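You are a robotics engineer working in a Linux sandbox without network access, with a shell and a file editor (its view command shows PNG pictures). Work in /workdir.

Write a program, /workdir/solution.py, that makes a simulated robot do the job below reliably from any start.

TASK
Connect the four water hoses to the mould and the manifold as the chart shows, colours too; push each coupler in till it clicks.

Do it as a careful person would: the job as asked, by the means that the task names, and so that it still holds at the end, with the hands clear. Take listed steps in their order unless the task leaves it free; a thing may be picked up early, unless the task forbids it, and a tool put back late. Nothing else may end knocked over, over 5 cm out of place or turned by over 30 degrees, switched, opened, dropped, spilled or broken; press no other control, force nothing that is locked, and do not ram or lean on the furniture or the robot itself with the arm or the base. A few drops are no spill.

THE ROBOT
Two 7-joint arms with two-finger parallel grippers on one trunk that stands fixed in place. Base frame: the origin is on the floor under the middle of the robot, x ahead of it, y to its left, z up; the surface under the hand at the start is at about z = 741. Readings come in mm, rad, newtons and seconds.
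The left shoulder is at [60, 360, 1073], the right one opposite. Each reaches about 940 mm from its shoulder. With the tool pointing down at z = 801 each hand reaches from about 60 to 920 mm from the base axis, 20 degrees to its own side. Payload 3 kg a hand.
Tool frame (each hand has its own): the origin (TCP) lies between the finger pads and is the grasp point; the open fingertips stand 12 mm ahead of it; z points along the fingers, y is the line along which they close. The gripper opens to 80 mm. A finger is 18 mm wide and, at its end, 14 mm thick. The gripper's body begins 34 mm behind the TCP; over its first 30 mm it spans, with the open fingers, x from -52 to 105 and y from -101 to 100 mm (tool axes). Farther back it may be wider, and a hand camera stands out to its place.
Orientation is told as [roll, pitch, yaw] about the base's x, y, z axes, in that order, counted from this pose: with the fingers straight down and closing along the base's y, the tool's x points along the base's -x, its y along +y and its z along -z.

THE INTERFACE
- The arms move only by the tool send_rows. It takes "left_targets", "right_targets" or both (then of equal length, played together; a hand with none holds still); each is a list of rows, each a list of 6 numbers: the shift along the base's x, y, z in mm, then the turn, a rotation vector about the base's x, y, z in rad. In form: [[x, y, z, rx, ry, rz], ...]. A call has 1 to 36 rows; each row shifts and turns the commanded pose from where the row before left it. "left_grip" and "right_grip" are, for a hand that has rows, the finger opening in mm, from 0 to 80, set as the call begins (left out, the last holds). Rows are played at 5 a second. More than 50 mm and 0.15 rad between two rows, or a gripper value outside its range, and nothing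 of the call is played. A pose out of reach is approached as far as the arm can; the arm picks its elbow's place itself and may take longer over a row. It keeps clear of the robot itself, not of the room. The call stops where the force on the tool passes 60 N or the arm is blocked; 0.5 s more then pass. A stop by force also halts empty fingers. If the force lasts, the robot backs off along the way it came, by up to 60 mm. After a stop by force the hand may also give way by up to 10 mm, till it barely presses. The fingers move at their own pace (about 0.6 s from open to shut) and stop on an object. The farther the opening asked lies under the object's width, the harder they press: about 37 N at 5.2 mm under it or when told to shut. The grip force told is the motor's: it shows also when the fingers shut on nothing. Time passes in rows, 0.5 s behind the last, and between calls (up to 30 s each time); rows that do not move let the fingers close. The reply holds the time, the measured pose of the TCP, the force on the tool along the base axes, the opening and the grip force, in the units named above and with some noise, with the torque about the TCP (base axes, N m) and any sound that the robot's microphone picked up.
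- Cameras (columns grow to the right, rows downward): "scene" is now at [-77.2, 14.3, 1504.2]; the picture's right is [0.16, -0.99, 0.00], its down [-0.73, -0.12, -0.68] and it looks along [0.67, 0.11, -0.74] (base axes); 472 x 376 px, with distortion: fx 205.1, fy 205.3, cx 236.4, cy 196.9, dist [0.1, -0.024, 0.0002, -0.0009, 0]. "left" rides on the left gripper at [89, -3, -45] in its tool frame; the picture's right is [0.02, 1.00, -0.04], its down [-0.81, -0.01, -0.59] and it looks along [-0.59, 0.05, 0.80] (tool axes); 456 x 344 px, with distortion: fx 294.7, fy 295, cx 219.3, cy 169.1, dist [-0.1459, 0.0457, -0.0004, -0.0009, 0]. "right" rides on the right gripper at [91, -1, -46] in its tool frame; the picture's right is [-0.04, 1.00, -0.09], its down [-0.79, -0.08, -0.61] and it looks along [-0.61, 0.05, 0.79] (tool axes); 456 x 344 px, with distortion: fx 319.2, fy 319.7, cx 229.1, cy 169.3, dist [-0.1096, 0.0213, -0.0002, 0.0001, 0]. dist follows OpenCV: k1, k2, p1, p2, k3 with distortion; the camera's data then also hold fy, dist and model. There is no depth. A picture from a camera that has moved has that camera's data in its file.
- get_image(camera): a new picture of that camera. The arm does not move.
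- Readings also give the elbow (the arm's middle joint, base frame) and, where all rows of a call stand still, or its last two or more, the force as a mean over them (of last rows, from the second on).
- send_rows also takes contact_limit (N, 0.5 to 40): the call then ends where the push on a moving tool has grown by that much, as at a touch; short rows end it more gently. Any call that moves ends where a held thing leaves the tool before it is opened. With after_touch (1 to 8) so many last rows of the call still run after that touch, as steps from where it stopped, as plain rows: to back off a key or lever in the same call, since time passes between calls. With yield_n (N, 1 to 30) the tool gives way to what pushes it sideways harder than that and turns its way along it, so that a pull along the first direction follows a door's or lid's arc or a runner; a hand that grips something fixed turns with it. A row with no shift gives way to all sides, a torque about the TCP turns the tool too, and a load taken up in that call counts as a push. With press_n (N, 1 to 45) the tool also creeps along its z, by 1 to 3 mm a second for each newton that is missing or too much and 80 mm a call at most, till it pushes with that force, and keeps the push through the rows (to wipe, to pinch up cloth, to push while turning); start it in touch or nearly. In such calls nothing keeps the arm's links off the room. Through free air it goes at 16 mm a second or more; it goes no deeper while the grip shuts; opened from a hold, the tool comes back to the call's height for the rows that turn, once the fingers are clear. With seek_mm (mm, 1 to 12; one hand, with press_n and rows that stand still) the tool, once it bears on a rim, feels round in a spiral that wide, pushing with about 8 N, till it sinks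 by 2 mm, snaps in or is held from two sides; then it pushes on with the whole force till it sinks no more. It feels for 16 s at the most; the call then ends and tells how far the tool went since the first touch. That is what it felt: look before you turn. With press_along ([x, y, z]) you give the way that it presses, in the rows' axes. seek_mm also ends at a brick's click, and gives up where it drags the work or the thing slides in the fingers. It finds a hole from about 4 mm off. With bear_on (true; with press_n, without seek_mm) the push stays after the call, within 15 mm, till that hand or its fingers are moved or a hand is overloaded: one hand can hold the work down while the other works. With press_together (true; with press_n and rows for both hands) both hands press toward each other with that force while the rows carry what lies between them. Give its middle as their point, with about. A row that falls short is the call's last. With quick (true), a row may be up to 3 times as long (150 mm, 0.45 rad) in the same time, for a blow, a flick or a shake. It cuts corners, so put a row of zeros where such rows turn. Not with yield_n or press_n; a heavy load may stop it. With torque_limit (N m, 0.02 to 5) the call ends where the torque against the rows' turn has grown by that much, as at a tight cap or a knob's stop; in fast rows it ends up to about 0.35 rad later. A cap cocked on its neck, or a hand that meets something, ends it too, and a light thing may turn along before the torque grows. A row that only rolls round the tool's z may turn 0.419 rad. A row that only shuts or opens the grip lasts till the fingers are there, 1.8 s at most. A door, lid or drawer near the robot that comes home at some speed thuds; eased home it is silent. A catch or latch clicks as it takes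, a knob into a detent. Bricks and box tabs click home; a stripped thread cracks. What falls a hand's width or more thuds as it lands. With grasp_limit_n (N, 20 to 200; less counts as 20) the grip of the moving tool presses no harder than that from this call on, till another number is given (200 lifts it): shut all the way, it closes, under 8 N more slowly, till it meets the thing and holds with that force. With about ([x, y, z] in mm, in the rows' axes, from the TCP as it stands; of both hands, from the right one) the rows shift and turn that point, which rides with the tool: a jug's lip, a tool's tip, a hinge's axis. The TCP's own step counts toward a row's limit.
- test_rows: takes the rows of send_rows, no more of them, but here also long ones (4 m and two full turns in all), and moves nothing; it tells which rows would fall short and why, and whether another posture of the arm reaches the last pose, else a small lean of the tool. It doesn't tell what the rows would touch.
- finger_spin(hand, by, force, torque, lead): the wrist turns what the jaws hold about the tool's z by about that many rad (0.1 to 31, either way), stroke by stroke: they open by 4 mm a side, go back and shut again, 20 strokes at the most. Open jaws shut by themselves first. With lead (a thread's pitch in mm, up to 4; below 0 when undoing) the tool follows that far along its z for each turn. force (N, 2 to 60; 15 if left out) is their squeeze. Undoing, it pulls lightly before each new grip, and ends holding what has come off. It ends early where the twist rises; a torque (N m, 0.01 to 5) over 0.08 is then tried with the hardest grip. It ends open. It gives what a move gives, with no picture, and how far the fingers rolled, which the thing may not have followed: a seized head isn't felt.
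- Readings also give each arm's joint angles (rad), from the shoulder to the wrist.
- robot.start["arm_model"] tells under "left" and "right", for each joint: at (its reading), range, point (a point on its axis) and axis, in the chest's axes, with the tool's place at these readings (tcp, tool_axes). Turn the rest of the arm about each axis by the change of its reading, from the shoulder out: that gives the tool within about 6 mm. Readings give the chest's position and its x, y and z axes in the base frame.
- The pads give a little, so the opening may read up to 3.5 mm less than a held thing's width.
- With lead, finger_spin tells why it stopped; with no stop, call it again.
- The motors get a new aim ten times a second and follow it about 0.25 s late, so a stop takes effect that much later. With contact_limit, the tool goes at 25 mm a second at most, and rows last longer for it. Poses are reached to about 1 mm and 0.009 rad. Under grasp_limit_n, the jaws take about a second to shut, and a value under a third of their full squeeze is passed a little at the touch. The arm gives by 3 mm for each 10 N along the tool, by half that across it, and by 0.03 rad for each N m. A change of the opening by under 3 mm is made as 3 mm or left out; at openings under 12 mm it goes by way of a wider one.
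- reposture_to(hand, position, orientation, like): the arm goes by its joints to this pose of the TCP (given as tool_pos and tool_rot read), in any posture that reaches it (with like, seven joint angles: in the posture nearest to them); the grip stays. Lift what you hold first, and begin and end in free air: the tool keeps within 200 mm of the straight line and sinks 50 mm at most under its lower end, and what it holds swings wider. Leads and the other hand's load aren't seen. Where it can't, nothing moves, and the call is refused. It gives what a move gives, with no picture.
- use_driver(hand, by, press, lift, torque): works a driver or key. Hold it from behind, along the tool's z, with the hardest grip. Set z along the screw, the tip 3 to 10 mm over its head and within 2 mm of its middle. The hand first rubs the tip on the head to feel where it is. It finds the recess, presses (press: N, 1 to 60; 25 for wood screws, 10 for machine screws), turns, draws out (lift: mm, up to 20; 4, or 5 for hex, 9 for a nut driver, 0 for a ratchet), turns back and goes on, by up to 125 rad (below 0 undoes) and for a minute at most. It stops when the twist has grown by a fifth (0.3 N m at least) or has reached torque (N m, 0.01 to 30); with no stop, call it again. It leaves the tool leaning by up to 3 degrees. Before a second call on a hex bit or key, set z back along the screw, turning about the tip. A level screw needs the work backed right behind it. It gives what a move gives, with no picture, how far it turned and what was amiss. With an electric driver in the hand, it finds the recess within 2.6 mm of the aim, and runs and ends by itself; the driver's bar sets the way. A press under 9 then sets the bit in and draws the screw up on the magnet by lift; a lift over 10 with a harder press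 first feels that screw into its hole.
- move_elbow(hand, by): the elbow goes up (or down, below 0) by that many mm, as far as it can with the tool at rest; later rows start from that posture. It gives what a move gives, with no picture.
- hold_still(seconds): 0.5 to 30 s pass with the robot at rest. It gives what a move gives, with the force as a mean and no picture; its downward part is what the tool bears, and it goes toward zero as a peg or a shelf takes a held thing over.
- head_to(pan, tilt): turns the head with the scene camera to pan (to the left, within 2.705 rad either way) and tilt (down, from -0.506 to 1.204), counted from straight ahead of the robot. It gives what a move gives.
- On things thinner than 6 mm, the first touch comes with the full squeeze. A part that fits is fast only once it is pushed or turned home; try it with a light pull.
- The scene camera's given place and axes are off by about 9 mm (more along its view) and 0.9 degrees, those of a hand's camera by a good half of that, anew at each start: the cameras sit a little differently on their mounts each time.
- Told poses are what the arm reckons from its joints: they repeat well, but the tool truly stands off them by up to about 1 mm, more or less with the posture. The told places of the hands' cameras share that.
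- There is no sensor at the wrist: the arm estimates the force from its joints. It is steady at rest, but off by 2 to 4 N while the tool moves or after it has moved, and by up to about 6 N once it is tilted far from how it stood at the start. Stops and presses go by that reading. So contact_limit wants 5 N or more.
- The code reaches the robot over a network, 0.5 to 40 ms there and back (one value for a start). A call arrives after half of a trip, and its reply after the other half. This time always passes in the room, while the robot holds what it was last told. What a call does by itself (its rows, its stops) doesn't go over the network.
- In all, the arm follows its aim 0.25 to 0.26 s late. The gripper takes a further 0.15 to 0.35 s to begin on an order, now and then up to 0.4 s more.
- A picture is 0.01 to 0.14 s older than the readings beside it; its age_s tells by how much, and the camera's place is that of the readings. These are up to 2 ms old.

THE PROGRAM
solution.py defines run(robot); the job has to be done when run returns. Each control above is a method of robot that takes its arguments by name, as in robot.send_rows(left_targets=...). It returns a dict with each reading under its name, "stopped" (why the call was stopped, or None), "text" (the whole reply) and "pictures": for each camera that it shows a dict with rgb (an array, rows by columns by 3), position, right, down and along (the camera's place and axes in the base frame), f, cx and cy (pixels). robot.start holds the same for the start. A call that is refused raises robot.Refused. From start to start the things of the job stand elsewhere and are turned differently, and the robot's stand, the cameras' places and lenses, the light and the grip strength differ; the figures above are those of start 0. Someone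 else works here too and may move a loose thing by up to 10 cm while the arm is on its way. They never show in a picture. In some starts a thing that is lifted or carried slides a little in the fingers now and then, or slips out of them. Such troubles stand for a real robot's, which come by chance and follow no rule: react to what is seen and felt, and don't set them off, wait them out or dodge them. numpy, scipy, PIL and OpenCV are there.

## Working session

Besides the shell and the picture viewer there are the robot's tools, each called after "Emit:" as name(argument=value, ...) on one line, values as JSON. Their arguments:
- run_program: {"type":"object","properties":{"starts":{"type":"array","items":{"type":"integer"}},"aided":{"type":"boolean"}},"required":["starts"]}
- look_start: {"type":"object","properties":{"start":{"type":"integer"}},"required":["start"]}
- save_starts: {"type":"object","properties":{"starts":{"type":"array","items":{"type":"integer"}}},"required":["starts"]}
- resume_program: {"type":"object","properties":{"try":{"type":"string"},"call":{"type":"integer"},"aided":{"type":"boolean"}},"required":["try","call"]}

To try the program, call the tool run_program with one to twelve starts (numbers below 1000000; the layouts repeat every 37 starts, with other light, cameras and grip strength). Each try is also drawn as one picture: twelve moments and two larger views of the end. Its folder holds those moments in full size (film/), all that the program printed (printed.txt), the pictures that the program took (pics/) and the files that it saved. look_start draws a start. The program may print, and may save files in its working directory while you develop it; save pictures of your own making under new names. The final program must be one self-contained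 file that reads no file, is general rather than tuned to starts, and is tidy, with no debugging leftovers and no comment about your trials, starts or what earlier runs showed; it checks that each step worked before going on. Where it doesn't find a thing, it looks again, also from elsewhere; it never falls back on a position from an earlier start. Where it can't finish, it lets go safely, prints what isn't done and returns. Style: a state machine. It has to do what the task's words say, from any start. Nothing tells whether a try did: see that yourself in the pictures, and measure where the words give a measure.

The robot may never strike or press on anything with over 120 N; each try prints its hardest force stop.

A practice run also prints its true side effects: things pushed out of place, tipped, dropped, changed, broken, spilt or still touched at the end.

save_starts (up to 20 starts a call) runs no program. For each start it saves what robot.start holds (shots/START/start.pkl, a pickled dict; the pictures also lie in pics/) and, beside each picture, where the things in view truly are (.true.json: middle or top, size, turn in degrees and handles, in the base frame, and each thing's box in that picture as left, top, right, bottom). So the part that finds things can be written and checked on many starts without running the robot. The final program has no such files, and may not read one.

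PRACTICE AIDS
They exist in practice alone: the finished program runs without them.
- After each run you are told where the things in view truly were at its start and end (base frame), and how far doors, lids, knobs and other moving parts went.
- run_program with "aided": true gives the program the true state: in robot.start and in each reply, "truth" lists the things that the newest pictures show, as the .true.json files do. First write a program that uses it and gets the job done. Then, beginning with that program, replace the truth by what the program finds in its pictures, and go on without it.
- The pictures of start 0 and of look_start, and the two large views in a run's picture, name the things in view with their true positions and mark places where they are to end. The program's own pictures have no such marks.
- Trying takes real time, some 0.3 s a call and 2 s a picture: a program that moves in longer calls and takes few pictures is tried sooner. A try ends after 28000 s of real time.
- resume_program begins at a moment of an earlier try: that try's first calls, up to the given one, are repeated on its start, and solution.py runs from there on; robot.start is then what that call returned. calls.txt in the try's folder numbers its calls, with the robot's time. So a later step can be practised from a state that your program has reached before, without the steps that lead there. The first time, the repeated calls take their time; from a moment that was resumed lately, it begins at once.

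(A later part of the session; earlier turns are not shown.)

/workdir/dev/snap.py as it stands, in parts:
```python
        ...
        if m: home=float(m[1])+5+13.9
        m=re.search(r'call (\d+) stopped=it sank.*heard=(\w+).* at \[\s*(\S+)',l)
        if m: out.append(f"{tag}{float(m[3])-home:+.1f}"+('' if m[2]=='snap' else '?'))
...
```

```bash
cd /workdir && ls && wc -l src/*.py && cat src/70_job.py
```

```text
__pycache__
base.py
build.sh
cam.py
dev
mont.py
pics
runs
shots
show.py
solution.py
src
start0
t1.py
t2.py
t3.py
v
   84 src/10_head.py
  125 src/20_picture.py
  233 src/30_arm.py
  138 src/40_ports.py
   59 src/45_chart.py
  117 src/50_coupler.py
  174 src/55_survey.py
   52 src/58_chain.py
  402 src/60_plan.py
  426 src/70_job.py
 1810 total
# ---------------------------------------------------------------- the job

MOULD_LOOKS = [(450, 60), (450, 220), (450, -100), (560, 60), (350, 60), (560, 260), (560, -140), (350, 260)]
# In the station's frame: x, y, z and the tool's yaw, pitch and roll in degrees.
PORT_LOOKS = [(-110, 0, 185, 0, -10, 0), (-75, 0, 110, 0, -13, 0), (-115, 70, 145, -35, -13, 0),
              (-115, -70, 145, 35, -13, 0), (-75, 25, 145, 0, -13, 25), (-75, -25, 145, 0, -13, -25),
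              (-65, 0, 95, 0, -33, 0), (-70, 0, 185, 0, 12, 0)]
CHART_LOOKS = [(-50, 0), (-130, 0), (-50, 100), (-50, -100), (-130, 160), (-130, -160)]
MANIFOLD_LOOKS = [(-110, -215), (-110, -300), (-160, -260), (-80, -260), (-140, -380)]
SURVEY_LOOKS = {"left": [(-50, 330), (-95, 0)], "right": [(-50, -540), (-95, -290)]}
SURVEY_SHIFTS = [(0, 0), (-70, -60), (60, 70)]
COUPLER_WIDTHS, ASKEW_WIDTHS, HOSE_WIDTHS = (15, 21), (15, 36), (3, 9)      # what the closed fingers may read
LYING_SPREAD, HELD_SPREAD = (4, 4, 6, 0.15, 0.1, 0.2, 0.02), (3, 1, 3, 0.02, 0.02, 0.3, 0.001)    # see fit_coupler
WIDE_OPEN, TOW_LIMIT = 80.0, 15.0           # mm; N
HARDEST_PUSH, ARM_STIFFNESS = 56.0, 5.0     # N; N for each mm, at the most
TRIAL_PULL, FERRULE_BACK = 2.0, 32.0
MOST_MOVES, MOST_SETBACKS = 45, 30


class Job:
    """The state machine: each state does one step, checks it and returns the next state."""

    def __init__(self, robot):
        self.robot = robot
        self.sounds = []
        self.arms = self.left, self.right = [Arm(robot, name, self.sounds) for name in ("left", "right")]
        self.arm = self.left
        self.station = self.circuit = self.move = None
        self.sightings = []
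        self.planners = []
        self.chance = np.random.default_rng(0)
        self.held = None            # the coupler in the fingers, and the hand's pose when it was there
        self.trail = []             # the poses passed since the fingers closed
        self.target = None          # port, colour, and where the TCP is when that coupler is home
        self.seated = {}            # port: colour
        self.unsure = {}            # port: (gap, colour) of a coupler that is in it but perhaps not home
        self.failures = []          # where a hold came to nothing
        self.moves = self.setbacks = 0
        self.shifts = 0             # hoses laid down since a coupler went home
        self.surveys = 0            # since a move worked
        self.vain_surveys = 0       # since a move was chosen

    def run(self):
        state = self.find_mould
        while state:
            try:
                state = state()
            except (Setback, self.robot.Refused, ValueError) as trouble:
                print(f"Setback: {trouble}")
                self.setbacks += 1
                state = self.recover if self.setbacks <= MOST_SETBACKS else self.finish
            except GiveUp as trouble:
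                print(f"Giving up: {trouble}")
                state = self.finish

    # ---- helpers

    def rise(self, arm):
        if arm.pose.point[2] < ROUGH_BENCH_Z + 190:
            arm.go(arm.pose.at(at_height(arm.pose.point, ROUGH_BENCH_Z + 200)), step=20)

    def park(self, arm):
        if np.linalg.norm(arm.pose.point - arm.park.point) > 20:
            self.rise(arm)
            if not arm.go(arm.pose.at(arm.park.point)):
                arm.take_posture(PARK_POSTURES[0])

    def use(self, arm):
        """Work with this arm, the other one out of its way."""
        self.park(self.left if arm is self.right else self.right)
        self.arm = arm
        return arm

    def get_ready(self, arm, poses, least_ease):
        """Bring the arm into the posture from which it best gets through the poses; False if it can't."""
        ease = arm.linkage.ease(PARK_POSTURES, [arm.park, *poses])
        if ease.max() < least_ease:
            return False
        self.park(self.use(arm))
        return arm.take_posture(PARK_POSTURES[np.minimum(ease, 0.3).argmax()]) and arm.can_go(*poses)

    def look_from(self, arm, x, y, z, yaw, pitch, roll=0):
        pose = Pose(self.station.world([x, y, z]), self.station.heading + yaw * DEG, pitch * DEG, roll * DEG)
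        if not arm.go(pose) and arm.is_cramped:
            self.park(arm)
            arm.take_posture(PARK_POSTURES[0])
            arm.go(pose.at(at_height(pose.point, PARK[2])), pose)
        return arm.look()

    def measure_ports(self, arm, middle, wanted):
        """Look at the ports round y = middle from all sides, and fit their places and the camera's mount."""
        for aside in (0, -30, 30):
            for x, y, *rest in PORT_LOOKS:
                picture = self.look_from(arm, x, y + middle + aside, *rest)
                holes = [locate_hole(picture, port, self.station.left) for port in self.station.ports]
                self.sightings += [(picture, port, pixel) for port, pixel in enumerate(holes) if pixel is not None]
                ports, misses = adjust(self.station.ports, self.sightings, self.arms)
                self.station = Station(ports)
            good = [port for (picture, port, _), miss in zip(self.sightings, misses) if picture.arm is arm and miss < 1]
            if all(good.count(port) >= 3 for port in wanted):
                return
        raise GiveUp("the ports cannot be measured")

    def grip_at(self, grasp, least, most):
        """Go gently to the pose and close the fingers on something between these widths."""
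        arm = self.arm
        if not any(arm.go(grasp.shifted(lift * UP), step=4, contact_limit=9) for lift in (0.0, 1.2)):
            raise Setback("the fingers did not get down beside it")
        arm.trim()
        self.trail = [arm.pose]
        if not least < arm.set_grip(0) < most or arm.reply["stopped"]:
            raise Setback(f"the fingers closed to {arm.width:.1f} mm")

    @property
    def has_snapped(self):
        return self.sounds[-1:] == ["snap"]

    def strain(self, steps):
        """Aim into the port by these steps, then ease off again; returns how far the hand went."""
        arm, inward = self.arm, self.station.inward
        start, depth = arm.pose.point, 0.0
        for step in steps:
            depth += step
            if not arm.play([[*(step / 5 * inward), 0, 0, 0]] * 5 + arm.REST * 2) or self.has_snapped:
                break
        went = (arm.pose.point - start) @ inward
        if not arm.reply["stopped"]:
            arm.play([[*((went - depth) / 2 * inward), 0, 0, 0]] * 2 + arm.REST)
        return went

    def push(self):
        """Push harder and harder; True if the coupler has snapped in."""
        self.strain((HARDEST_PUSH - np.linalg.norm(self.arm.force)) / ARM_STIFFNESS for _ in range(5))
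        return self.has_snapped

    def let_go(self, way):
        """Open a little, draw the fingers clear along way, then open wide and rise."""
        arm = self.arm
        arm.set_grip(max(GRIP_OPENING + 1, arm.width + 8))
        self.trail = []
        arm.go(arm.pose.shifted(way), step=12)
        arm.set_grip(WIDE_OPEN)
        self.rise(arm)

    def put_down(self):
        """Lay what the hand holds on free bench, and raise the hand."""
        arm, trail = self.arm, self.trail
        if len(trail) > 1 and arm.width > 3:
            arm.go(*self.move.planner.way_back(trail + [arm.pose]), step=5, turn=0.1, contact_limit=TOW_LIMIT)
            arm.go(arm.pose.at(at_height(arm.pose.point, self.station.bench_z + LAY_HEIGHT)), step=5, contact_limit=8)
        if trail:
            self.let_go(40 * UP)
        self.rise(arm)

    # ---- states

    def find_mould(self):
        """Look for the mould's row of six ports, and measure them."""
        arm = self.use(self.left)
        for x, y in MOULD_LOOKS:
            arm.go(Pose(np.array([x, y, ROUGH_BENCH_Z + 360]), 0.0, -10 * DEG), grip=WIDE_OPEN)
            row = find_port_row(arm.look())
            if row is not None:
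                self.station, self.sightings = Station(row), []
                self.measure_ports(arm, 20, range(6))
                return self.study_chart
        raise GiveUp("the mould is not to be seen")

    def study_chart(self):
        """Read which colour is to join which ports."""
        for x, y in CHART_LOOKS:
            self.circuit = read_chart(self.look_from(self.left, x, y, 290, 0, -38))
            if self.circuit and tuple(colour for colour, *_ in self.circuit) == HOSES:
                return self.find_manifold
        raise GiveUp("the chart cannot be read")

    def find_manifold(self):
        """Look for the supply and the return port under their blue and red labels, and measure them."""
        arm, station = self.use(self.right), self.station
        arm.go(Pose(station.world([-150, -250, 300]), station.heading, 0.0), grip=WIDE_OPEN)
        found = {}
        for x, y in MANIFOLD_LOOKS:
            picture = self.look_from(arm, x, y, 185, 0, -10)
            for socket in find_sockets(picture, station.world([0, -350, PORT_HEIGHT]), station.left, 180):
                found.setdefault(label_colour(picture, socket, station.left), socket)
            if "blue" in found and "red" in found:
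                self.station = Station(np.r_[station.ports[:6], [found["blue"], found["red"]]])
                self.measure_ports(arm, self.station.port_ys[5:].mean() + 18, (6, 7))
                return self.survey
        raise GiveUp("the manifold is not to be seen")

    def survey(self):
        """Look over the whole bench, from elsewhere if the last look led to nothing, and check the seated couplers."""
        pictures = []
        shift = SURVEY_SHIFTS[self.surveys % len(SURVEY_SHIFTS)]
        self.surveys += 1
        for arm in sorted(self.arms, key=lambda arm: arm is not self.arm):
            here = self.station.local(self.use(arm).pose.point)
            for x, y in sorted(np.add(SURVEY_LOOKS[arm.name], shift), key=lambda look: abs(look[1] - here[1])):
                pictures.append(self.look_from(arm, x, y, 390, -180 * arm.side, 30))
        self.check_seats(pictures)
        if len(self.seated) == len(self.station.ports):
            return self.finish
        if self.moves >= MOST_MOVES:
            raise GiveUp("too many attempts")
        if self.unsure:
            return self.grip_in_port
        self.planners = self.plan_for(Bench(pictures, self.station, self.seated))
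        return self.choose

    def check_seats(self, pictures):
        """A coupler is seated if it snapped in, is still there and cannot be the one that was heard to pop."""
        present = {}
        for colour, *ports in self.circuit:
            for port in ports:
                gap, clarity = seat_gap(pictures, self.station, port, colour)
                if clarity > (0.3 if port in self.seated else 0.55):
                    present[port] = gap, colour
        kept = {port: colour for port, colour in self.seated.items() if port in present}
        self.seated = {} if self.sounds.count("pop") > len(self.seated) - len(kept) else kept
        self.unsure = {port: state for port, state in present.items() if port not in self.seated}
        self.sounds.clear()

    def plan_for(self, bench):
        """A planner for each hose that is still to be connected."""
        loose, connected = {}, []
        for colour in COLOURS:
            pairs = [tuple(ports) for wanted, *ports in self.circuit if wanted == colour]
            free, begun, done = ([pair for pair in pairs if sum(port in self.seated for port in pair) == count]
                                 for count in range(3))
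            anchors = {port: pair for pair in begun for port in pair if port in self.seated}
            connected += [bench.connected_hose(colour, pair) for pair in done]
            for hose in bench.loose_hoses(colour, anchors, len(free)):
                loose[hose] = anchors.get(hose.anchor) or max(free)
        for hose in loose:
            hose.burdens = [other for other in loose if bench.lies_under(hose, other)]
        return [Planner(hose, sorted(pair, key=lambda port: -self.station.port_ys[port]),
                        [other for other in [*loose, *connected] if other is not hose],
                        self.station, self.seated, self.arms, self.failures, self.chance)
                for hose, pair in loose.items()]

    def choose(self):
        """Choose the next move; if a coupler is missing or nothing can be done, look again from elsewhere."""
        seen = len(self.seated) + sum(len(planner.hose.in_sight) for planner in self.planners)
        if self.planners and (seen == len(self.station.ports) or self.vain_surveys):
            least_ease = 0.05 if self.vain_surveys or self.shifts > 2 else 0.15
            for move in itertools.islice(best_moves(self.planners, self.shifts), 80):
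                if self.get_ready(move.hold.arm, move.poses, least_ease):
                    self.move, self.vain_surveys = move, 0
                    self.moves += 1
                    return self.take_coupler if move.hold.coupler else self.take_hose
            self.failures.clear()
        self.vain_surveys += 1
        if self.vain_surveys > 2 * len(SURVEY_SHIFTS):
            raise GiveUp("no loose coupler can be found or reached")
        return self.survey

    def take_coupler(self):
        """Measure the coupler from close by, and grip it."""
        arm, move, expected = self.arm, self.move, self.move.hold.coupler
        arm.must_go(move.grasp.shifted(200 * UP), move.grasp.shifted(110 * UP), grip=move.hold.opening)
        high = arm.look()
        hidden = np.maximum(self.station.cover(high, self.seated), high.finger_cover())
        found = [coupler for _, coupler in find_couplers(high, expected.centre[2], hidden)
                 if coupler.colour == expected.colour and np.linalg.norm(coupler.centre - expected.centre) < 14
                 and abs(wrap(coupler.heading - expected.heading)) < 20 * DEG]
        if not found:
            raise Setback("the coupler is not where it was")
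        arm.must_go(move.grasp.shifted(45 * UP), step=15)
        coupler, match = fit_coupler(found[0], [high, arm.look()], LYING_SPREAD)
        if match < 0.68 or np.linalg.norm((coupler.centre - expected.centre)[:2]) > 14:
            raise Setback("the coupler is not to be seen clearly")
        if abs(coupler.rise) < 5 * DEG and coupler.centre[2] < expected.centre[2] + 1.5:
            coupler = replace(coupler, centre=at_height(coupler.centre, expected.centre[2]), rise=0.0)

        heading = arm.heading(move.grasp) + wrap(coupler.heading - expected.heading)
        grasp = grip_on(arm, coupler, heading, move.grasp.pitch)
        grasp.pitch = min(grasp.pitch, 36 * DEG)
        if move.planner.room(arm, grasp, move.hold.opening) < 3:
            grasp.pitch = move.grasp.pitch
        arm.must_go(grasp.shifted(28 * UP), step=8)
        arm.trim(0.8)
        self.grip_at(grasp, *(ASKEW_WIDTHS if move.port is None else COUPLER_WIDTHS))
        pose = arm.pose
        across = pose.axes[:, 1]
        centre = coupler.centre - across * ((coupler.centre - pose.point) @ across)
        self.held = replace(coupler, centre=centre, heading=arm.heading(pose)), pose
        return self.carry

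    def take_hose(self):
        """Find the piece of hose from two sides, and grip it."""
        arm, move, bench_z = self.arm, self.move, self.station.bench_z
        arm.must_go(move.grasp.shifted(200 * UP), grip=WIDE_OPEN)
        pictures = []
        for aside in (-30, 30):
            arm.must_go(move.grasp.shifted(125 * UP + aside * move.grasp.axes[:, 1]))
            pictures.append(arm.look())
        shift = locate_hose(pictures, move.planner.hose.colour, move.hold.piece, bench_z)
        if shift is None:
            raise Setback("the hose is not where it was")
        grasp = pinch_on(arm, move.hold.piece.mean(0) + shift, arm.heading(move.grasp), move.grasp.pitch, bench_z)
        if move.planner.room(arm, grasp, move.hold.opening) < 2:
            raise Setback("there is no room to grip the hose")
        arm.must_go(grasp.shifted(100 * UP), grasp.shifted(30 * UP), step=15, grip=move.hold.opening)
        self.grip_at(grasp, *HOSE_WIDTHS)
        return self.carry

    def carry(self):
        """Follow the route, as long as nothing pulls and the fingers keep their hold."""
        arm, width = self.arm, self.arm.width
        for pose in self.move.route:
            arm.must_go(pose, step=10, turn=0.1, contact_limit=TOW_LIMIT)
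            self.trail.append(pose)
            if arm.width < min(width - 3.5, COUPLER_WIDTHS[0]):
                raise Setback("it slipped out of the fingers")
        return self.lay_down if self.move.port is None else self.line_up

    def lay_down(self):
        """Lower the hose to the bench and let go."""
        self.arm.go(self.move.poses[-1], step=5, contact_limit=8)
        self.let_go(40 * UP)
        self.shifts += 1
        self.surveys = 0
        return self.survey

    def line_up(self):
        """See how the coupler sits in the fingers, and bring its spigot before the port."""
        arm, station = self.arm, self.station
        coupler, grasp = self.held
        picture = arm.look()
        pose = arm.pose
        coupler, match = fit_coupler(coupler.carried(grasp, pose), [picture], HELD_SPREAD)
        if match < 0.85:
            raise Setback("the coupler has slid in the fingers")
        level = Pose(pose.point, pose.yaw + wrap(station.heading - coupler.heading),
                     np.clip(pose.pitch - coupler.rise, 20 * DEG, 38 * DEG))
        mouth = level.shifted(station.ports[self.move.port] - coupler.carried(pose, level).point(TIP))
        self.target = self.move.port, coupler.colour, mouth.point + (TIP - HEX_FRONT) * station.inward
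        self.trail.append(mouth.shifted(-30 * station.inward + 10 * UP))
        arm.must_go(self.trail[-1], step=12)
        arm.must_go(mouth.shifted(-5 * station.inward), step=5, contact_limit=TOW_LIMIT)
        arm.trim()
        return self.push_in

    def grip_in_port(self):
        """Take hold of a coupler that is in its port but perhaps not home."""
        station = self.station
        self.moves += 1
        port, (gap, colour) = self.unsure.popitem()
        coupler = station.seated_coupler(port, colour, max(gap, 0))
        arm = min(self.arms, key=lambda arm: np.linalg.norm(arm.shoulder - coupler.centre))
        grasp = grip_on(arm, coupler, station.heading, LEANS[0])
        above = grasp.shifted(200 * UP - 40 * station.inward)
        if not self.get_ready(arm, [above, grasp], 0.0):
            raise Setback("the port is out of reach")
        arm.must_go(above, grip=GRIP_OPENING)
        arm.must_go(grasp.shifted(30 * UP - 5 * station.inward), step=15)
        self.grip_at(grasp, *COUPLER_WIDTHS)
        self.target = port, colour, grasp.point + max(gap, 0) * station.inward
        return self.push_home

    def push_in(self):
        """Feel for the hole and push."""
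        arm, inward = self.arm, self.station.inward
        for _ in range(2):
            arm.play(arm.REST * 3, press_n=30, press_along=inward.tolist(), seek_mm=5)
            if self.has_snapped:
                return self.release
            if arm.width < 12:
                raise Setback("it slipped out of the fingers")
            if (self.target[2] - arm.pose.point) @ inward < 8:
                return self.push_home
        raise Setback("the spigot did not find the hole")

    def push_home(self):
        """Push till the coupler snaps in; one that was in already must bear a light pull instead."""
        was_in = len(self.trail) == 1
        if self.push() or (was_in and self.strain([-TRIAL_PULL]) > -TRIAL_PULL / 2):
            return self.release
        return self.push_at_collar

    def push_at_collar(self):
        """The fingers may slide before the coupler snaps in: shut them on its ferrule and push at its collar."""
        arm, station = self.arm, self.station
        arm.set_grip(GRIP_OPENING)
        behind = station.seated_coupler(self.target[0], gap=FERRULE_BACK)
        arm.must_go(grip_on(arm, behind, station.heading, LEANS[0]), step=5)
        arm.trim()
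        if arm.set_grip(0) > HOSE_WIDTHS[0] and self.push():
            return self.release
        raise Setback("the coupler did not snap in")

    def release(self):
        """Let go of the coupler that is home."""
        port, colour, _ = self.target
        self.seated[port] = colour
        self.shifts = self.surveys = 0
        self.let_go(45 * UP - 12 * self.station.inward)
        return self.survey

    def recover(self):
        """Put down what is held and begin anew with a look."""
        if self.move:
            self.failures.append(self.move.grasp.point)
        self.put_down()
        return self.survey if self.station and len(self.station.ports) == 8 else self.find_mould

    def finish(self):
        """Take the hands clear and tell what is not done."""
        try:
            self.put_down()
            for arm in self.arms:
                self.park(arm)
        except self.robot.Refused as trouble:
            print(f"The hands could not be parked: {trouble}")
        names = [*"123456", "SUPPLY", "RETURN"]
        undone = [f"{colour} hose to {names[port]}" for colour, *ports in self.circuit or () for port in ports
                  if port not in self.seated]
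        if self.circuit and not undone:
            print("All four hoses are connected.")
        else:
            print("Not done:", ", ".join(undone) or "all four hoses")


def run(robot):
    Job(robot).run()
```

```bash
cd /workdir && cat src/10_head.py src/30_arm.py; cat build.sh; cat dev/resume45.py; cat dev/hooks.py
```

```text
"""Connect the four water hoses to the mould and the manifold as the chart shows.

The robot finds the ports, calibrates both hand cameras on their holes and reads the chart.  Then it surveys the
bench before each move.  It plugs in a coupler that it can take, or else first lays a hose so that it can.

The states of the machine, which is the class Job at the end of this file:

    find_mould -> study_chart -> find_manifold -> survey
    survey     -> choose | grip_in_port | finish
    choose     -> take_coupler | take_hose -> carry
    carry      -> lay_down -> survey
    carry      -> line_up -> push_in -> (push_home -> (push_at_collar)) -> release -> survey
    any state  -> recover -> survey, if its step did not work

Lengths are in mm and angles in rad, in the base frame unless said otherwise.  A depth is counted from the ports
toward the robot.
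"""
import itertools
import re
from contextlib import suppress
from dataclasses import dataclass, replace

import cv2
import numpy as np
from scipy import ndimage
from scipy.optimize import least_squares
from scipy.spatial import ConvexHull, KDTree
from scipy.spatial.transform import Rotation
from scipy.special import ndtr

DEG = np.pi / 180
UP = np.array([0.0, 0.0, 1.0])
TOOL_DOWN = np.diag([-1.0, 1.0, -1.0])
COLOURS = ("blue", "red", "black")
HOSES = ("black", "black", "blue", "red")

ROUGH_BENCH_Z = 741.0       # for looking and passing over; the true height is measured
PORT_HEIGHT = 52.0          # of a port's axis over the bench
PORT_SPACING = 48.0
LABEL_RISE = 21.0           # from a manifold port up to its coloured label
BENCH_DEPTH = 280.0         # of bench in front of the ports
BENCH_SIDES = (-620.0, 470.0)       # between these a hose may be laid down
CHART_DEPTH, CHART_SPAN = 135.0, 370.0      # the chart stands behind this depth, within this span

# A coupler, along its axis from its middle.
TIP, HEX_FRONT, BAND_FRONT, BAND_REAR, HEX_REAR, TAIL = 25.4, 11.5, -5.4, -15.5, -18.5, -30.5
HEX_FLAT, HOSE_RADIUS = 8.5, 4.0    # how high a coupler's and a hose's axis lie
LINK = 8.0                          # a hose is followed link by link
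HOSE_LENGTHS = {"black": 345.0, "blue": 390.0, "red": 390.0}    # roughly, between the couplers


class Setback(Exception):
    """A step did not work; the job goes on from a new look."""


class GiveUp(Exception):
    """The job cannot be finished."""


def unit(v):
    return v / np.linalg.norm(v, axis=-1, keepdims=True)


def wrap(angle):
    return (angle + np.pi) % (2 * np.pi) - np.pi


def direction(heading):
    return np.array([np.cos(heading), np.sin(heading), 0.0])


def heading_of(v):
    return float(np.arctan2(v[1], v[0]))


def ramp(x, low, high):
    """0 at low, 1 at high, linear between."""
    return np.clip((x - low) / (high - low), 0.0, 1.0)


def at_height(point, z):
    return np.array([point[0], point[1], z])


# ---------------------------------------------------------------- arms

PARK = np.array([470.0, 540.0, 1130.0])     # of the left hand; the right one's is opposite
PARK_POSTURES = np.array([[-2.38, 0.68, 2.18, 2.25, -0.55, 1.36, 0.05],       # elbow out,
                          [-2.18, 0.88, 2.10, 2.22, -0.73, 1.49, 0.20],       # far out,
                          [-0.61, -0.35, 0.17, 2.28, 0.06, 1.20, -0.47],      # up
                          [-1.42, -0.56, 0.86, 2.26, 0.43, 1.29, -0.77]])     # and in
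FOLDED_SPAN, EASY_SPAN = 230.0, 280.0       # from the shoulder to the wrist, at the least


@dataclass
class Pose:
    """A place of the TCP with the tool's yaw (not wrapped) and pitch."""
    point: np.ndarray
    yaw: float
    pitch: float
    roll: float = 0.0

    @property
    def axes(self):
        return Rotation.from_euler("xyz", [self.roll, self.pitch, self.yaw]).as_matrix() @ TOOL_DOWN

    @property
    def vector(self):
        return np.r_[self.point, self.yaw, self.pitch, self.roll]

    def at(self, point):
        return Pose(np.asarray(point, float), self.yaw, self.pitch, self.roll)

    def shifted(self, shift):
        return self.at(self.point + shift)

    def row_to(self, other):
        return np.r_[other.point - self.point, Rotation.from_matrix(other.axes @ self.axes.T).as_rotvec()]


def poses_along(poses, step, turn):
    """The way through the poses, cut into pieces of at most step mm and turn rad."""
    way = [poses[0]]
    for start, end in zip(poses, poses[1:]):
        change = end.vector - start.vector
        count = int(np.ceil(max(np.linalg.norm(change[:3]) / step, np.abs(change[3:]).sum() / turn, 1)))
        way += [Pose(v[:3], *v[3:]) for v in np.linspace(start.vector, end.vector, count + 1)[1:]]
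    return way


def rows_through(poses, step, turn):
    way = poses_along(poses, step, turn)
    return [start.row_to(end).tolist() for start, end in zip(way, way[1:])]


def box_shell(xs, ys, zs):
    """Points on the faces of a box, about 10 mm apart."""
    points = box_corners(*(np.linspace(low, high, int((high - low) // 10) + 2) for low, high in (xs, ys, zs)))
    return points[np.any((points == points.min(0)) | (points == points.max(0)), axis=1)]


class Linkage:
    """An arm's joints, to foresee how they will turn as the tool moves."""

    def __init__(self, start, name):
        model = {key: np.array(start["arm_model"][name][key], float)
                 for key in ("at", "range", "point", "axis", "tcp", "tool_axes")}
        chest, chest_axes = np.array(start["chest position"]), np.array(start["chest axes"])
        self.zero, self.ends = model["at"], model["range"].T
        self.points, self.axes = chest + model["point"] @ chest_axes, model["axis"] @ chest_axes
        self.tcp = chest + model["tcp"] @ chest_axes
        self.tool = Rotation.from_matrix((model["tool_axes"] @ chest_axes).T)

    def slack(self, joints):
        """How far the joints are from their ends."""
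        return np.minimum(joints - self.ends[0], self.ends[1] - joints).min(-1)

    def step_toward(self, joints, pose):
        """For rows of joint angles, the least change that brings the tool to a pose nearby."""
        turn, shift, points, axes = Rotation.identity(len(joints)), 0.0, [], []
        for point, axis, angles in zip(self.points, self.axes, (joints - self.zero).T):
            points.append(turn.apply(point) + shift)
            axes.append(turn.apply(axis))
            turn = turn * Rotation.from_rotvec(np.outer(angles, axis))
            shift = points[-1] - turn.apply(point)
        tcp = turn.apply(self.tcp) + shift
        rates = np.dstack([np.cross(axes, tcp - points) / 1000, axes]).transpose(1, 2, 0)
        twist = Rotation.from_matrix(pose.axes) * (turn * self.tool).inv()
        miss = np.c_[(pose.point - tcp) / 1000, twist.as_rotvec()]
        return (np.linalg.pinv(rates) @ miss[..., None])[..., 0]

    def ease(self, joints, poses):
        """For rows of joint angles to begin from, how well the way keeps off the joints' ends and off singularities."""
        ease = np.inf
        for pose in poses_along(poses, 12, 0.06):
            change = self.step_toward(joints, pose)
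            joints = joints + change
            ease = np.minimum(ease, np.minimum(self.slack(joints), 0.6 - 2 * np.abs(change).max(1)))
            if ease.max() < 0:
                break
        return ease


class Arm:
    """One arm with its gripper and camera."""

    REST = [[0.0] * 6]

    def __init__(self, robot, name, sounds):
        self.robot, self.name, self.sounds = robot, name, sounds
        self.side = 1 if name == "left" else -1
        self.reply = robot.start
        self.aim = Pose(np.zeros(3), 0.0, 0.0)
        self.aim = self.pose
        self.park = Pose(PARK * [1, self.side, 1], 0.0, 0.0)
        self.mount_error = np.zeros(6)
        first = Picture(robot.start["pictures"][name], self)
        self.camera_axes = first.told_axes @ self.aim.axes
        self.camera_place = (first.told_centre - self.aim.point) @ self.aim.axes
        self.body = np.concatenate([box_shell((-22, 22), (-101, 101), (-95, -34)),
                                    box_shell((-52, -25), (-16, 16), (-80, -43)),
                                    box_shell((22, 80), (-16, 16), (-70, -61)),
                                    self.camera_place + box_shell((-15, 15), (-2, 24), (-29, -3)) @ self.camera_axes])

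        self.linkage = Linkage(robot.start, name)
        self.shoulder, elbow, wrist = self.linkage.points[[0, 3, 4]]
        self.span = np.linalg.norm(elbow - self.shoulder) + np.linalg.norm(wrist - elbow)
        self.wrist = (wrist - self.linkage.tcp) @ self.aim.axes

    def reading(self, what):
        return np.array(self.reply[f"{self.name}_{what}"], float)

    @property
    def pose(self):
        roll, pitch, yaw = self.reading("tool_rot")
        return Pose(self.reading("tool_pos"), self.aim.yaw + wrap(yaw - self.aim.yaw), pitch, roll)

    @property
    def width(self):
        return float(self.reading("width"))

    @property
    def force(self):
        return self.reading("force")

    def facing(self, point, heading, lean):
        """The pose with the camera ahead along heading and the hand leaning back."""
        return Pose(np.asarray(point, float), heading - self.side * np.pi, lean)

    def heading(self, pose):
        return pose.yaw + self.side * np.pi

    def can_face(self, heading):
        return -78 * DEG < self.side * heading < 320 * DEG

    def outline(self, pose, opening):
        """Points on the hand's surface."""
        gap = opening / 2
        fingers = np.r_[box_corners((-9, 9), np.linspace(-gap - 14, gap + 14, 8), (0, 12)),
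                        box_corners((-11, 11), np.linspace(-gap - 26, gap + 26, 9), (-22, -10))]
        return pose.point + np.r_[self.body, fingers] @ pose.axes.T

    def within_reach(self, pose, nearest=FOLDED_SPAN):
        """A quick guess; can_go asks the robot."""
        x, y, z = (self.shoulder - pose.point) @ pose.axes
        return nearest < np.hypot(np.hypot(x, y) - np.hypot(*self.wrist[:2]), z - self.wrist[2]) < self.span - 12

    def _take(self, reply):
        self.reply = reply
        self.sounds += re.findall("snap|pop", str(reply.get("heard", "")))

    def play(self, rows, grip=None, **options):
        """Send rows; False if the robot stopped them."""
        if grip is not None:
            options[f"{self.name}_grip"] = float(grip)
        for first in range(0, len(rows), 36):
            self._take(self.robot.send_rows(**{f"{self.name}_targets": rows[first:first + 36]}, **options))
            if self.reply["stopped"]:
                return False
        return True

    def go(self, *poses, step=35.0, turn=0.14, **options):
        """Move through the poses; True if the tool has arrived at the last."""
        for pose in poses:
            rows = rows_through([self.pose, pose], step, turn)
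            free = self.play(rows, **options)
            self.aim = Pose(pose.point, (self.aim.yaw + pose.yaw) / 2, pose.pitch)
            miss = self.pose.row_to(pose)
            if not free or np.linalg.norm(miss[:3]) > 6 or np.linalg.norm(miss[3:]) > 0.05:
                self.aim = self.pose
                return False
            self.aim = pose
        return True

    def must_go(self, *poses, **options):
        if not self.go(*poses, **options):
            raise Setback(f"the {self.name} hand did not arrive ({self.reply['stopped'] or 'fell short'})")

    @property
    def is_cramped(self):
        return self.linkage.slack(self.reading("joint angles")) < 0.05

    def take_posture(self, joints):
        """Go to the park pose by the joints; False if the robot finds no way there."""
        for _ in range(3):
            with suppress(self.robot.Refused):
                self._take(self.robot.reposture_to(hand=self.name, position=self.park.point.tolist(),
                                                   orientation=[0.0, 0.0, 0.0], like=joints.tolist()))
                self.aim = self.park
                return True
        return False

    def trim(self, tolerance=0.5):
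        """Take out what is left between the tool's pose and its aim."""
        for _ in range(4):
            miss = self.pose.row_to(self.aim)
            if np.linalg.norm(miss[:3]) < tolerance and np.linalg.norm(miss[3:]) < 0.012:
                break
            self.play([(0.8 * miss).tolist()] + self.REST)

    def can_go(self, *poses):
        path = [self.aim, *poses]
        rows = next(r for r in (rows_through(path, 80.0 * k, 0.3 * k) for k in range(1, 12)) if len(r) <= 36)
        try:
            return "fall short" not in self.robot.test_rows(**{f"{self.name}_targets": rows})["text"]
        except self.robot.Refused:
            return False

        self.play(self.REST * 5, grip=opening)
        return self.width

    def look(self):
        self.play(self.REST)
        return Picture(self.robot.get_image(camera=self.name)["pictures"][self.name], self)


#!/bin/sh
cd /workdir
if [ "$1" = final ]; then cat src/*.py > solution.py; else cat src/*.py dev/hooks.py $1 > solution.py; fi
python -m py_compile solution.py

def run(robot):
    global _J
    import glob
    print(robot.start.get('heard'), robot.start.get('stopped'), end='\n')
    d = pickle.load(open(sorted(glob.glob('/workdir/runs/024_start45/sv*.pkl'))[-1], 'rb')) if False else _STATE
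    R = _R(robot); R.start = dict(robot.start, pictures={n: robot.get_image(camera=n)["pictures"][n] for n in ("left", "right")})
    _J = J = Job(R)
    J.station = Station(np.array(d['pts'])); J.circuit = [('black',0,2),('black',1,4),('blue',3,6),('red',5,7)]
    for a in J.arms: a.mount_error = np.array(d['mount'][a.name])
    J.find_mould = J.survey
    for a in J.arms: a.take_posture(PARK_POSTURES[0])
    try: J.run()
    except Exception: log(traceback.format_exc()); raise
    log('END moves', _J.moves, 'setbacks', _J.setbacks, 'seated', len(_J.seated))
MOST_MOVES = 10
_STATE = {'pts': [[722.5676330779024, 232.588403655424, 790.9124256279487], [724.0182235250086, 184.5792610365227, 790.8624924220114], [725.4258445528494, 136.56954927084274, 790.8380054153664], [726.896555047965, 88.57361106682498, 790.8061189832256], [728.2848844998966, 40.60280801112783, 790.8035466663904], [729.7979415932314, -7.395158278547352, 790.7573491828398], [733.9292365195213, -144.41290396386583, 790.7068372999734], [735.9493359793563, -210.3916726528521, 790.642496850027]], 'mount': {'left': [-1.9455957262654435, 1.5542645700014892, -1.4381250758579682, 0.0014864505863293608, 0.0018609044544526446, 0.008029445674972446], 'right': [0.3264584811681964, -0.7932066272881023, -3.052242522309724, 7.329883238324306e-05, -0.005272310420130081, 0.004518972094973049]}}


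# ================= dev hooks
import pickle, time, traceback
np.set_printoptions(precision=1, suppress=True, linewidth=200)
_L = open('log.txt', 'w'); _J = None; _T = {}; _N = [0]
def log(*a): print(*a, file=_L, flush=True)
def _c(c): return f"{c.colour[:3]}{_J.station.local(c.centre)} h{wrap(c.heading-_J.station.heading)/DEG:.1f} r{c.rise/DEG:.1f} ro{c.roll/DEG:.0f} s{c.scale:.3f}"
def _pk(p): return dict(p.__dict__, arm=p.arm.name, maps=None, grey=None, rgb=np.clip(p.rgb.round(), 1, 255).astype(np.uint8))
def _arms(): return {a.name: dict(mount_error=a.mount_error, camera_axes=a.camera_axes, camera_place=a.camera_place) for a in _J.arms}
class _R:
    def __init__(s, r): s.r = r; s.start = r.start; s.Refused = r.Refused; s.n = 0; s.truth = []
    def __getattr__(s, k):
        def f(**kw):
            s.n += 1; o = getattr(s.r, k)(**kw)
            if k in ('send_rows', 'reposture_to'):
                a = kw.get('hand') or ('left' if 'left_targets' in kw else 'right')
                print(s.n, k[:4], a[0], *o[a+'_joint angles'], '|', *o[a+'_tool_pos'], '|', *o[a+'_force'], '|', o[a+'_width'], file=_Q, flush=True)
                if k != 'send_rows' and np.abs(np.subtract(o[a+'_joint angles'], kw['like'])).max() > 0.1: log('    reposture', a, kw['like'], o[a+'_joint angles'])
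                if 'press_n' in kw and not o.get('heard'): log('    ', [l for l in o['text'].split('\n') if not re.match('left|right|chest|head|clock|heard', l)])
            if o.get('truth'): s.truth = o['truth']
            if k == 'test_rows':
                if 'fall short' in o['text']: log('    test:', o['text'][:160])
            elif k != 'get_image' and (o.get('stopped') or o.get('heard') or 'press_n' in kw):
                a = _J.arm.name
                log(f"    call {s.n} stopped={str(o.get('stopped')).split('): ')[-1].split('; the comm')[0]} heard={o.get('heard')} F={o.get(a+'_force')} at {_J.station.local(o[a+'_tool_pos']) if _J.station else ''} w={o[a+'_width']}")
            return o
        return f
_fit = fit_coupler
def fit_coupler(g, ps, spread):
    c, q = _fit(g, ps, spread)
    t = [(_J.station.local(t['centre']), round(wrap((t['yaw']+90)*DEG-_J.station.heading)/DEG), t['tilt']) for t in _J.robot.truth if 'coupler' in t['name'] and 'yaw' in t and np.linalg.norm(t['centre']-c.centre) < 12]
    log('    fit', _c(g), '->', _c(c), f'q{q:.2f}', *(t[0] if t else ()))
    pickle.dump(dict(pts=_J.station.ports, arms=_arms(), pics=[_pk(p) for p in ps], guess=g.__dict__, fit=c.__dict__), open(f'fit{_J.robot.n:04d}.pkl', 'wb'))
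    return c, q
_BM = Bench.__init__
def _bm(s, ps, st, seated):
    pickle.dump(dict(pts=st.ports, arms=_arms(), pics=[_pk(p) for p in ps], seated=dict(seated), failures=list(_J.failures)), open(f'sv{_J.robot.n:04d}.pkl', 'wb')); _BM(s, ps, st, seated)
Bench.__init__ = _bm
_lh = locate_hose
def locate_hose(ps, c, piece, z):
    r = _lh(ps, c, piece, z); log('    hose', _J.station.local(piece.mean(0)), r); return r
MOST_MOVES, MOST_SETBACKS = 32, 12
_G = []; _sg = seat_gap; _Q = open('joints.txt', 'w')
def seat_gap(ps, st, port, c):
    g, q = _sg(ps, st, port, c)
    if q > 0.15: _G.append(f'{port}:{g:.1f}/{q:.2f}')
    return g, q
def print(*a, **k):
    import builtins
    builtins.print(*([str(x)[:70] for x in a] if not k else a), **k)
def _wrap(name):
    f = getattr(Job, name)
    def g(s):
        t = time.process_time(); n = s.robot.n
        try: r = f(s)
        except Exception as e:
            log(f'{n} {name} RAISED', repr(e), s.station.local(s.arm.pose.point) if s.station else ''); raise
        x = ''
        if name == 'survey': x = ' '.join(_G); _G.clear()
        if name == 'choose' and r != s.survey:
            m = s.move; P = m.planner; st = s.station
            x = f"{m.hold.arm.name} {P.hose.colour} node {m.hold.node} anchor {P.hose.anchor} port {m.port} cost {m.cost:.1f} lean {m.grasp.pitch/DEG:.0f} skew {m.hold.kink/DEG if not m.hold.coupler else (m.hold.opening>30)*25+(m.hold.opening>50)*25:.0f} route " + ' '.join(f"{st.local(p.point)[:2].round().astype(int)}@{(m.hold.arm.heading(p)-st.heading)/DEG:.0f}" for p in m.route)
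            pickle.dump(dict(chain=P.chain, colour=P.hose.colour, anchor=P.hose.anchor, node=m.hold.node, port=m.port, cost=m.cost, arm=m.hold.arm.name, places=np.array([st.flat(p.point) for p in m.route]), heights=np.array([st.local(p.point)[2] for p in m.route]), turns=np.array([p.yaw-m.grasp.yaw for p in m.route])), open(f'mv{n:04d}.pkl', 'wb'))
        if name in ('take_coupler', 'take_hose'): x = f'w {s.arm.width}'
        if name == 'line_up': x = f'at {s.station.local(s.arm.pose.point)} pitch {s.arm.pose.pitch/DEG:.1f} F {s.arm.force} w {s.arm.width}'
        if name not in ('carry', 'push_in', 'lay_down'): log(f"{n} {name} t={s.arm.reply['clock']:.0f} cpu{time.process_time()-t:.0f}", x)
        return r
    setattr(Job, name, g)
for _n in 'find_mould study_chart find_manifold survey choose take_coupler take_hose carry lay_down line_up grip_in_port push_in push_home push_at_collar recover finish'.split(): _wrap(_n)
_ea = Linkage.ease
def ease(s, j, p):
    e = _ea(s, j, p); log('    ease', *[f'{x:.2f}' for x in e]); return e
Linkage.ease = ease
def run(robot):
    global _J
    _J = Job(_R(robot))
    try: _J.run()
    except Exception: log(traceback.format_exc()); raise
    log('END moves', _J.moves, 'setbacks', _J.setbacks, 'seated', len(_J.seated))
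```

```bash
cd /workdir && ls runs | tail -8; ls runs/025_start45 | head; cat runs/025_start45/printed.txt | head -40; sed -n 525,580p runs/025_start45/calls.txt | cut -c1-260; echo; cat runs/026_start45/log.txt | cut -c1-200
```

```text
024_start171
024_start41
024_start45
024_start78
024_start82
025_start119
025_start45
026_start45
calls.txt
film
film.png
pics
printed.txt
solution.py
Setback: the hose is not where it was
Giving up: too many attempts
Not done: black hose to 1, black hose to 3, black hose to 2, black hose to 5, blue hose to 4, blue hose to SUPPLY
525 905.3 s send_rows
526 906.0 s send_rows
527 906.0 s get_image
528 907.4 s send_rows
529 909.5 s send_rows
530 910.5 s send_rows
531 911.4 s send_rows
532 912.3 s send_rows
533 914.2 s send_rows
534 916.5 s send_rows
535 920.1 s send_rows
536 925.8 s send_rows
537 931.0 s send_rows
538 931.7 s send_rows
539 931.7 s get_image
540 933.9 s send_rows
541 935.6 s send_rows
542 936.5 s send_rows
543 937.4 s send_rows
544 941.5 s send_rows
545 943.4 s send_rows
546 944.5 s send_rows
547 946.7 s send_rows
548 948.6 s send_rows
549 949.5 s send_rows
550 950.4 s send_rows
551 951.3 s send_rows
552 952.3 s send_rows
553 954.2 s send_rows
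554 956.1 s send_rows
555 957.2 s send_rows
556 959.1 s send_rows
557 960.4 s send_rows
558 962.5 s send_rows
559 964.1 s send_rows
560 965.8 s send_rows
561 966.5 s send_rows
562 966.5 s get_image
563 969.1 s send_rows
564 969.8 s send_rows
565 969.8 s get_image
566 971.9 s send_rows
567 974.8 s send_rows
568 976.3 s send_rows
569 976.3 s get_image
570 978.5 s send_rows
571 979.2 s send_rows
572 979.2 s get_image
573 982.2 s send_rows
574 986.7 s reposture_to
575 986.8 s test_rows
576 992.5 s send_rows
577 995.5 s send_rows
578 997.8 s send_rows
579 998.7 s send_rows
580 999.6 s send_rows

2 survey t=1015 cpu0 2:0.4/0.77 1:0.0/0.76 4:0.2/0.71 3:-0.5/0.93 6:-1.1/0.94 5:0.2/0.97 7:-0.9/0.99
    ease 0.48 0.42 0.50 0.45
15 grip_in_port t=1035 cpu0 
    call 29 stopped=None heard=pop F=[-2.0, 0.0, 0.2] at [ -14.6 -323.    59.8] w=18.9
22 push_home t=1049 cpu0 
    call 35 stopped=None heard=snap F=[-17.6, -3.9, 2.8] at [ -42.7 -323.1   59.3] w=10.6
30 push_at_collar t=1058 cpu0 
40 survey t=1080 cpu0 2:-0.1/0.79 1:-0.2/0.77 4:0.0/0.73 3:-0.8/0.93 6:-1.2/0.94 5:-0.1/0.98 7:-1.5/0.99
    ease 0.48 0.42 0.50 0.45
53 grip_in_port t=1105 cpu0 
    call 65 stopped=None heard=pop F=[-27.8, -4.5, 4.3] at [ -12.5 -322.9   59.6] w=16.6
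64 push_home t=1118 cpu0 
    call 80 stopped=None heard=snap F=[-21.3, -3.7, 4.8] at [ -42.6 -323.4   58.9] w=10.6
72 push_at_collar t=1131 cpu0 
85 survey t=1151 cpu0 2:-0.1/0.78 1:-0.2/0.77 4:0.0/0.72 3:-0.8/0.94 6:-1.1/0.94 5:0.1/0.98 7:-1.5/1.00
    ease 0.48 0.42 0.50 0.45
98 grip_in_port t=1175 cpu0 
    call 110 stopped=None heard=pop F=[-30.5, -4.5, 5.6] at [ -12.4 -323.2   60.1] w=16.6
109 push_home t=1189 cpu0 
    call 123 stopped=None heard=snap F=[-20.8, -5.2, 3.7] at [ -42.9 -323.2   59.7] w=10.6
117 push_at_collar t=1200 cpu0 
128 survey t=1220 cpu0 2:-0.1/0.77 1:-0.2/0.76 4:-0.1/0.69 3:-0.8/0.94 6:-1.1/0.93 5:0.1/0.98 7:-1.5/1.00
    ease 0.48 0.42 0.50 0.45
141 grip_in_port t=1242 cpu0 
    call 150 stopped=None heard=pop F=[-29.3, -4.7, 4.1] at [ -12.7 -323.1   59.2] w=17.0
149 push_home t=1255 cpu0 
    call 162 stopped=None heard=snap F=[-18.1, -1.7, 4.0] at [ -42.8 -323.    59.2] w=10.6
157 push_at_collar t=1265 cpu0 
167 survey t=1285 cpu0 2:0.1/0.76 1:0.1/0.78 4:0.1/0.70 3:-0.5/0.93 6:-1.1/0.93 5:0.4/0.98 7:-1.4/0.99
    ease 0.48 0.42 0.50 0.45
180 grip_in_port t=1306 cpu0 
187 push_home t=1320 cpu0 
199 survey t=1340 cpu0 2:0.0/0.77 1:0.1/0.77 4:0.1/0.73 3:-0.6/0.94 6:-1.1/0.94 5:0.1/0.98 7:-1.2/0.99
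    ease 0.47 0.44 0.52 0.18
212 grip_in_port t=1365 cpu0 
    call 224 stopped=None heard=pop F=[-21.7, -5.5, 5.4] at [ -12.8 -120.2   59.7] w=18.9
223 push_home t=1378 cpu0 
    call 236 stopped=None heard=snap F=[-19.4, -9.2, 5.2] at [ -43.1 -119.9   59.2] w=10.6
231 push_at_collar t=1388 cpu0 
241 survey t=1411 cpu0 2:-0.2/0.79 1:0.0/0.76 4:-0.1/0.70 3:-0.6/0.94 6:-1.1/0.93 5:0.0/0.98 7:-1.4/0.99
    ease 0.48 0.42 0.50 0.45
254 grip_in_port t=1434 cpu0 
    call 270 stopped=None heard=pop F=[-1.0, -0.1, 0.8] at [ -14.5 -323.4   58.5] w=16.6
263 push_home t=1448 cpu0 
    call 275 stopped=None heard=snap F=[-20.5, -4.8, 3.4] at [ -42.7 -323.2   59.3] w=10.6
271 push_at_collar t=1457 cpu0 
280 survey t=1478 cpu0 2:0.0/0.78 1:0.1/0.75 4:0.2/0.70 3:-0.5/0.94 6:-1.1/0.94 5:0.1/0.97 7:-1.5/1.00
    ease 0.48 0.42 0.50 0.45
293 grip_in_port t=1502 cpu0 
    call 310 stopped=None heard=pop F=[-6.1, 1.1, 0.5] at [ -12.8 -322.8   59.2] w=16.6
304 push_home t=1516 cpu0 
316 survey t=1537 cpu0 2:0.0/0.76 1:0.0/0.77 4:0.0/0.74 3:-0.8/0.94 6:-1.1/0.93 5:0.0/0.96 7:1.1/0.99
    ease 0.48 0.42 0.50 0.45
329 grip_in_port t=1558 cpu0 
    call 337 stopped=None heard=snap F=[-26.4, -3.4, 5.7] at [ -12.4 -323.    59.8] w=16.6
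336 push_home t=1561 cpu0 
342 survey t=1583 cpu0 2:0.1/0.78 1:0.0/0.76 4:0.2/0.72 3:-0.6/0.94 6:-1.1/0.93 5:0.1/0.97 7:-1.0/0.99
    ease 0.47 0.44 0.52 0.18
355 grip_in_port t=1606 cpu0 
363 push_home t=1620 cpu0 
375 survey RAISED GiveUp('too many attempts') [-95.   -0.4 389.9]
388 finish t=1644 cpu0 
END moves 10 setbacks 0 seated 2
```

```bash
cd /workdir && grep -h "pop" runs/02[0-4]_*/log.txt | cut -c1-220 | head -30; echo; grep -c "push_at_collar" runs/02[0-4]_*/log.txt | grep -v ":0"; grep -h "heard=" runs/02[0-4]_*/log.txt | sed 's/.*heard=//; s/ F=.*//' | sort | uniq -c | sort -rn | head -20
```

```text
runs/020_start16/log.txt:1
runs/021_start38/log.txt:1
runs/021_start39/log.txt:3
runs/021_start89/log.txt:2
runs/021_start94/log.txt:1
runs/022_start131/log.txt:1
runs/023_start45/log.txt:8
runs/024_start130/log.txt:1
runs/024_start45/log.txt:8
    416 snap
    178 None
      2 thud
      1 thud, thud
```

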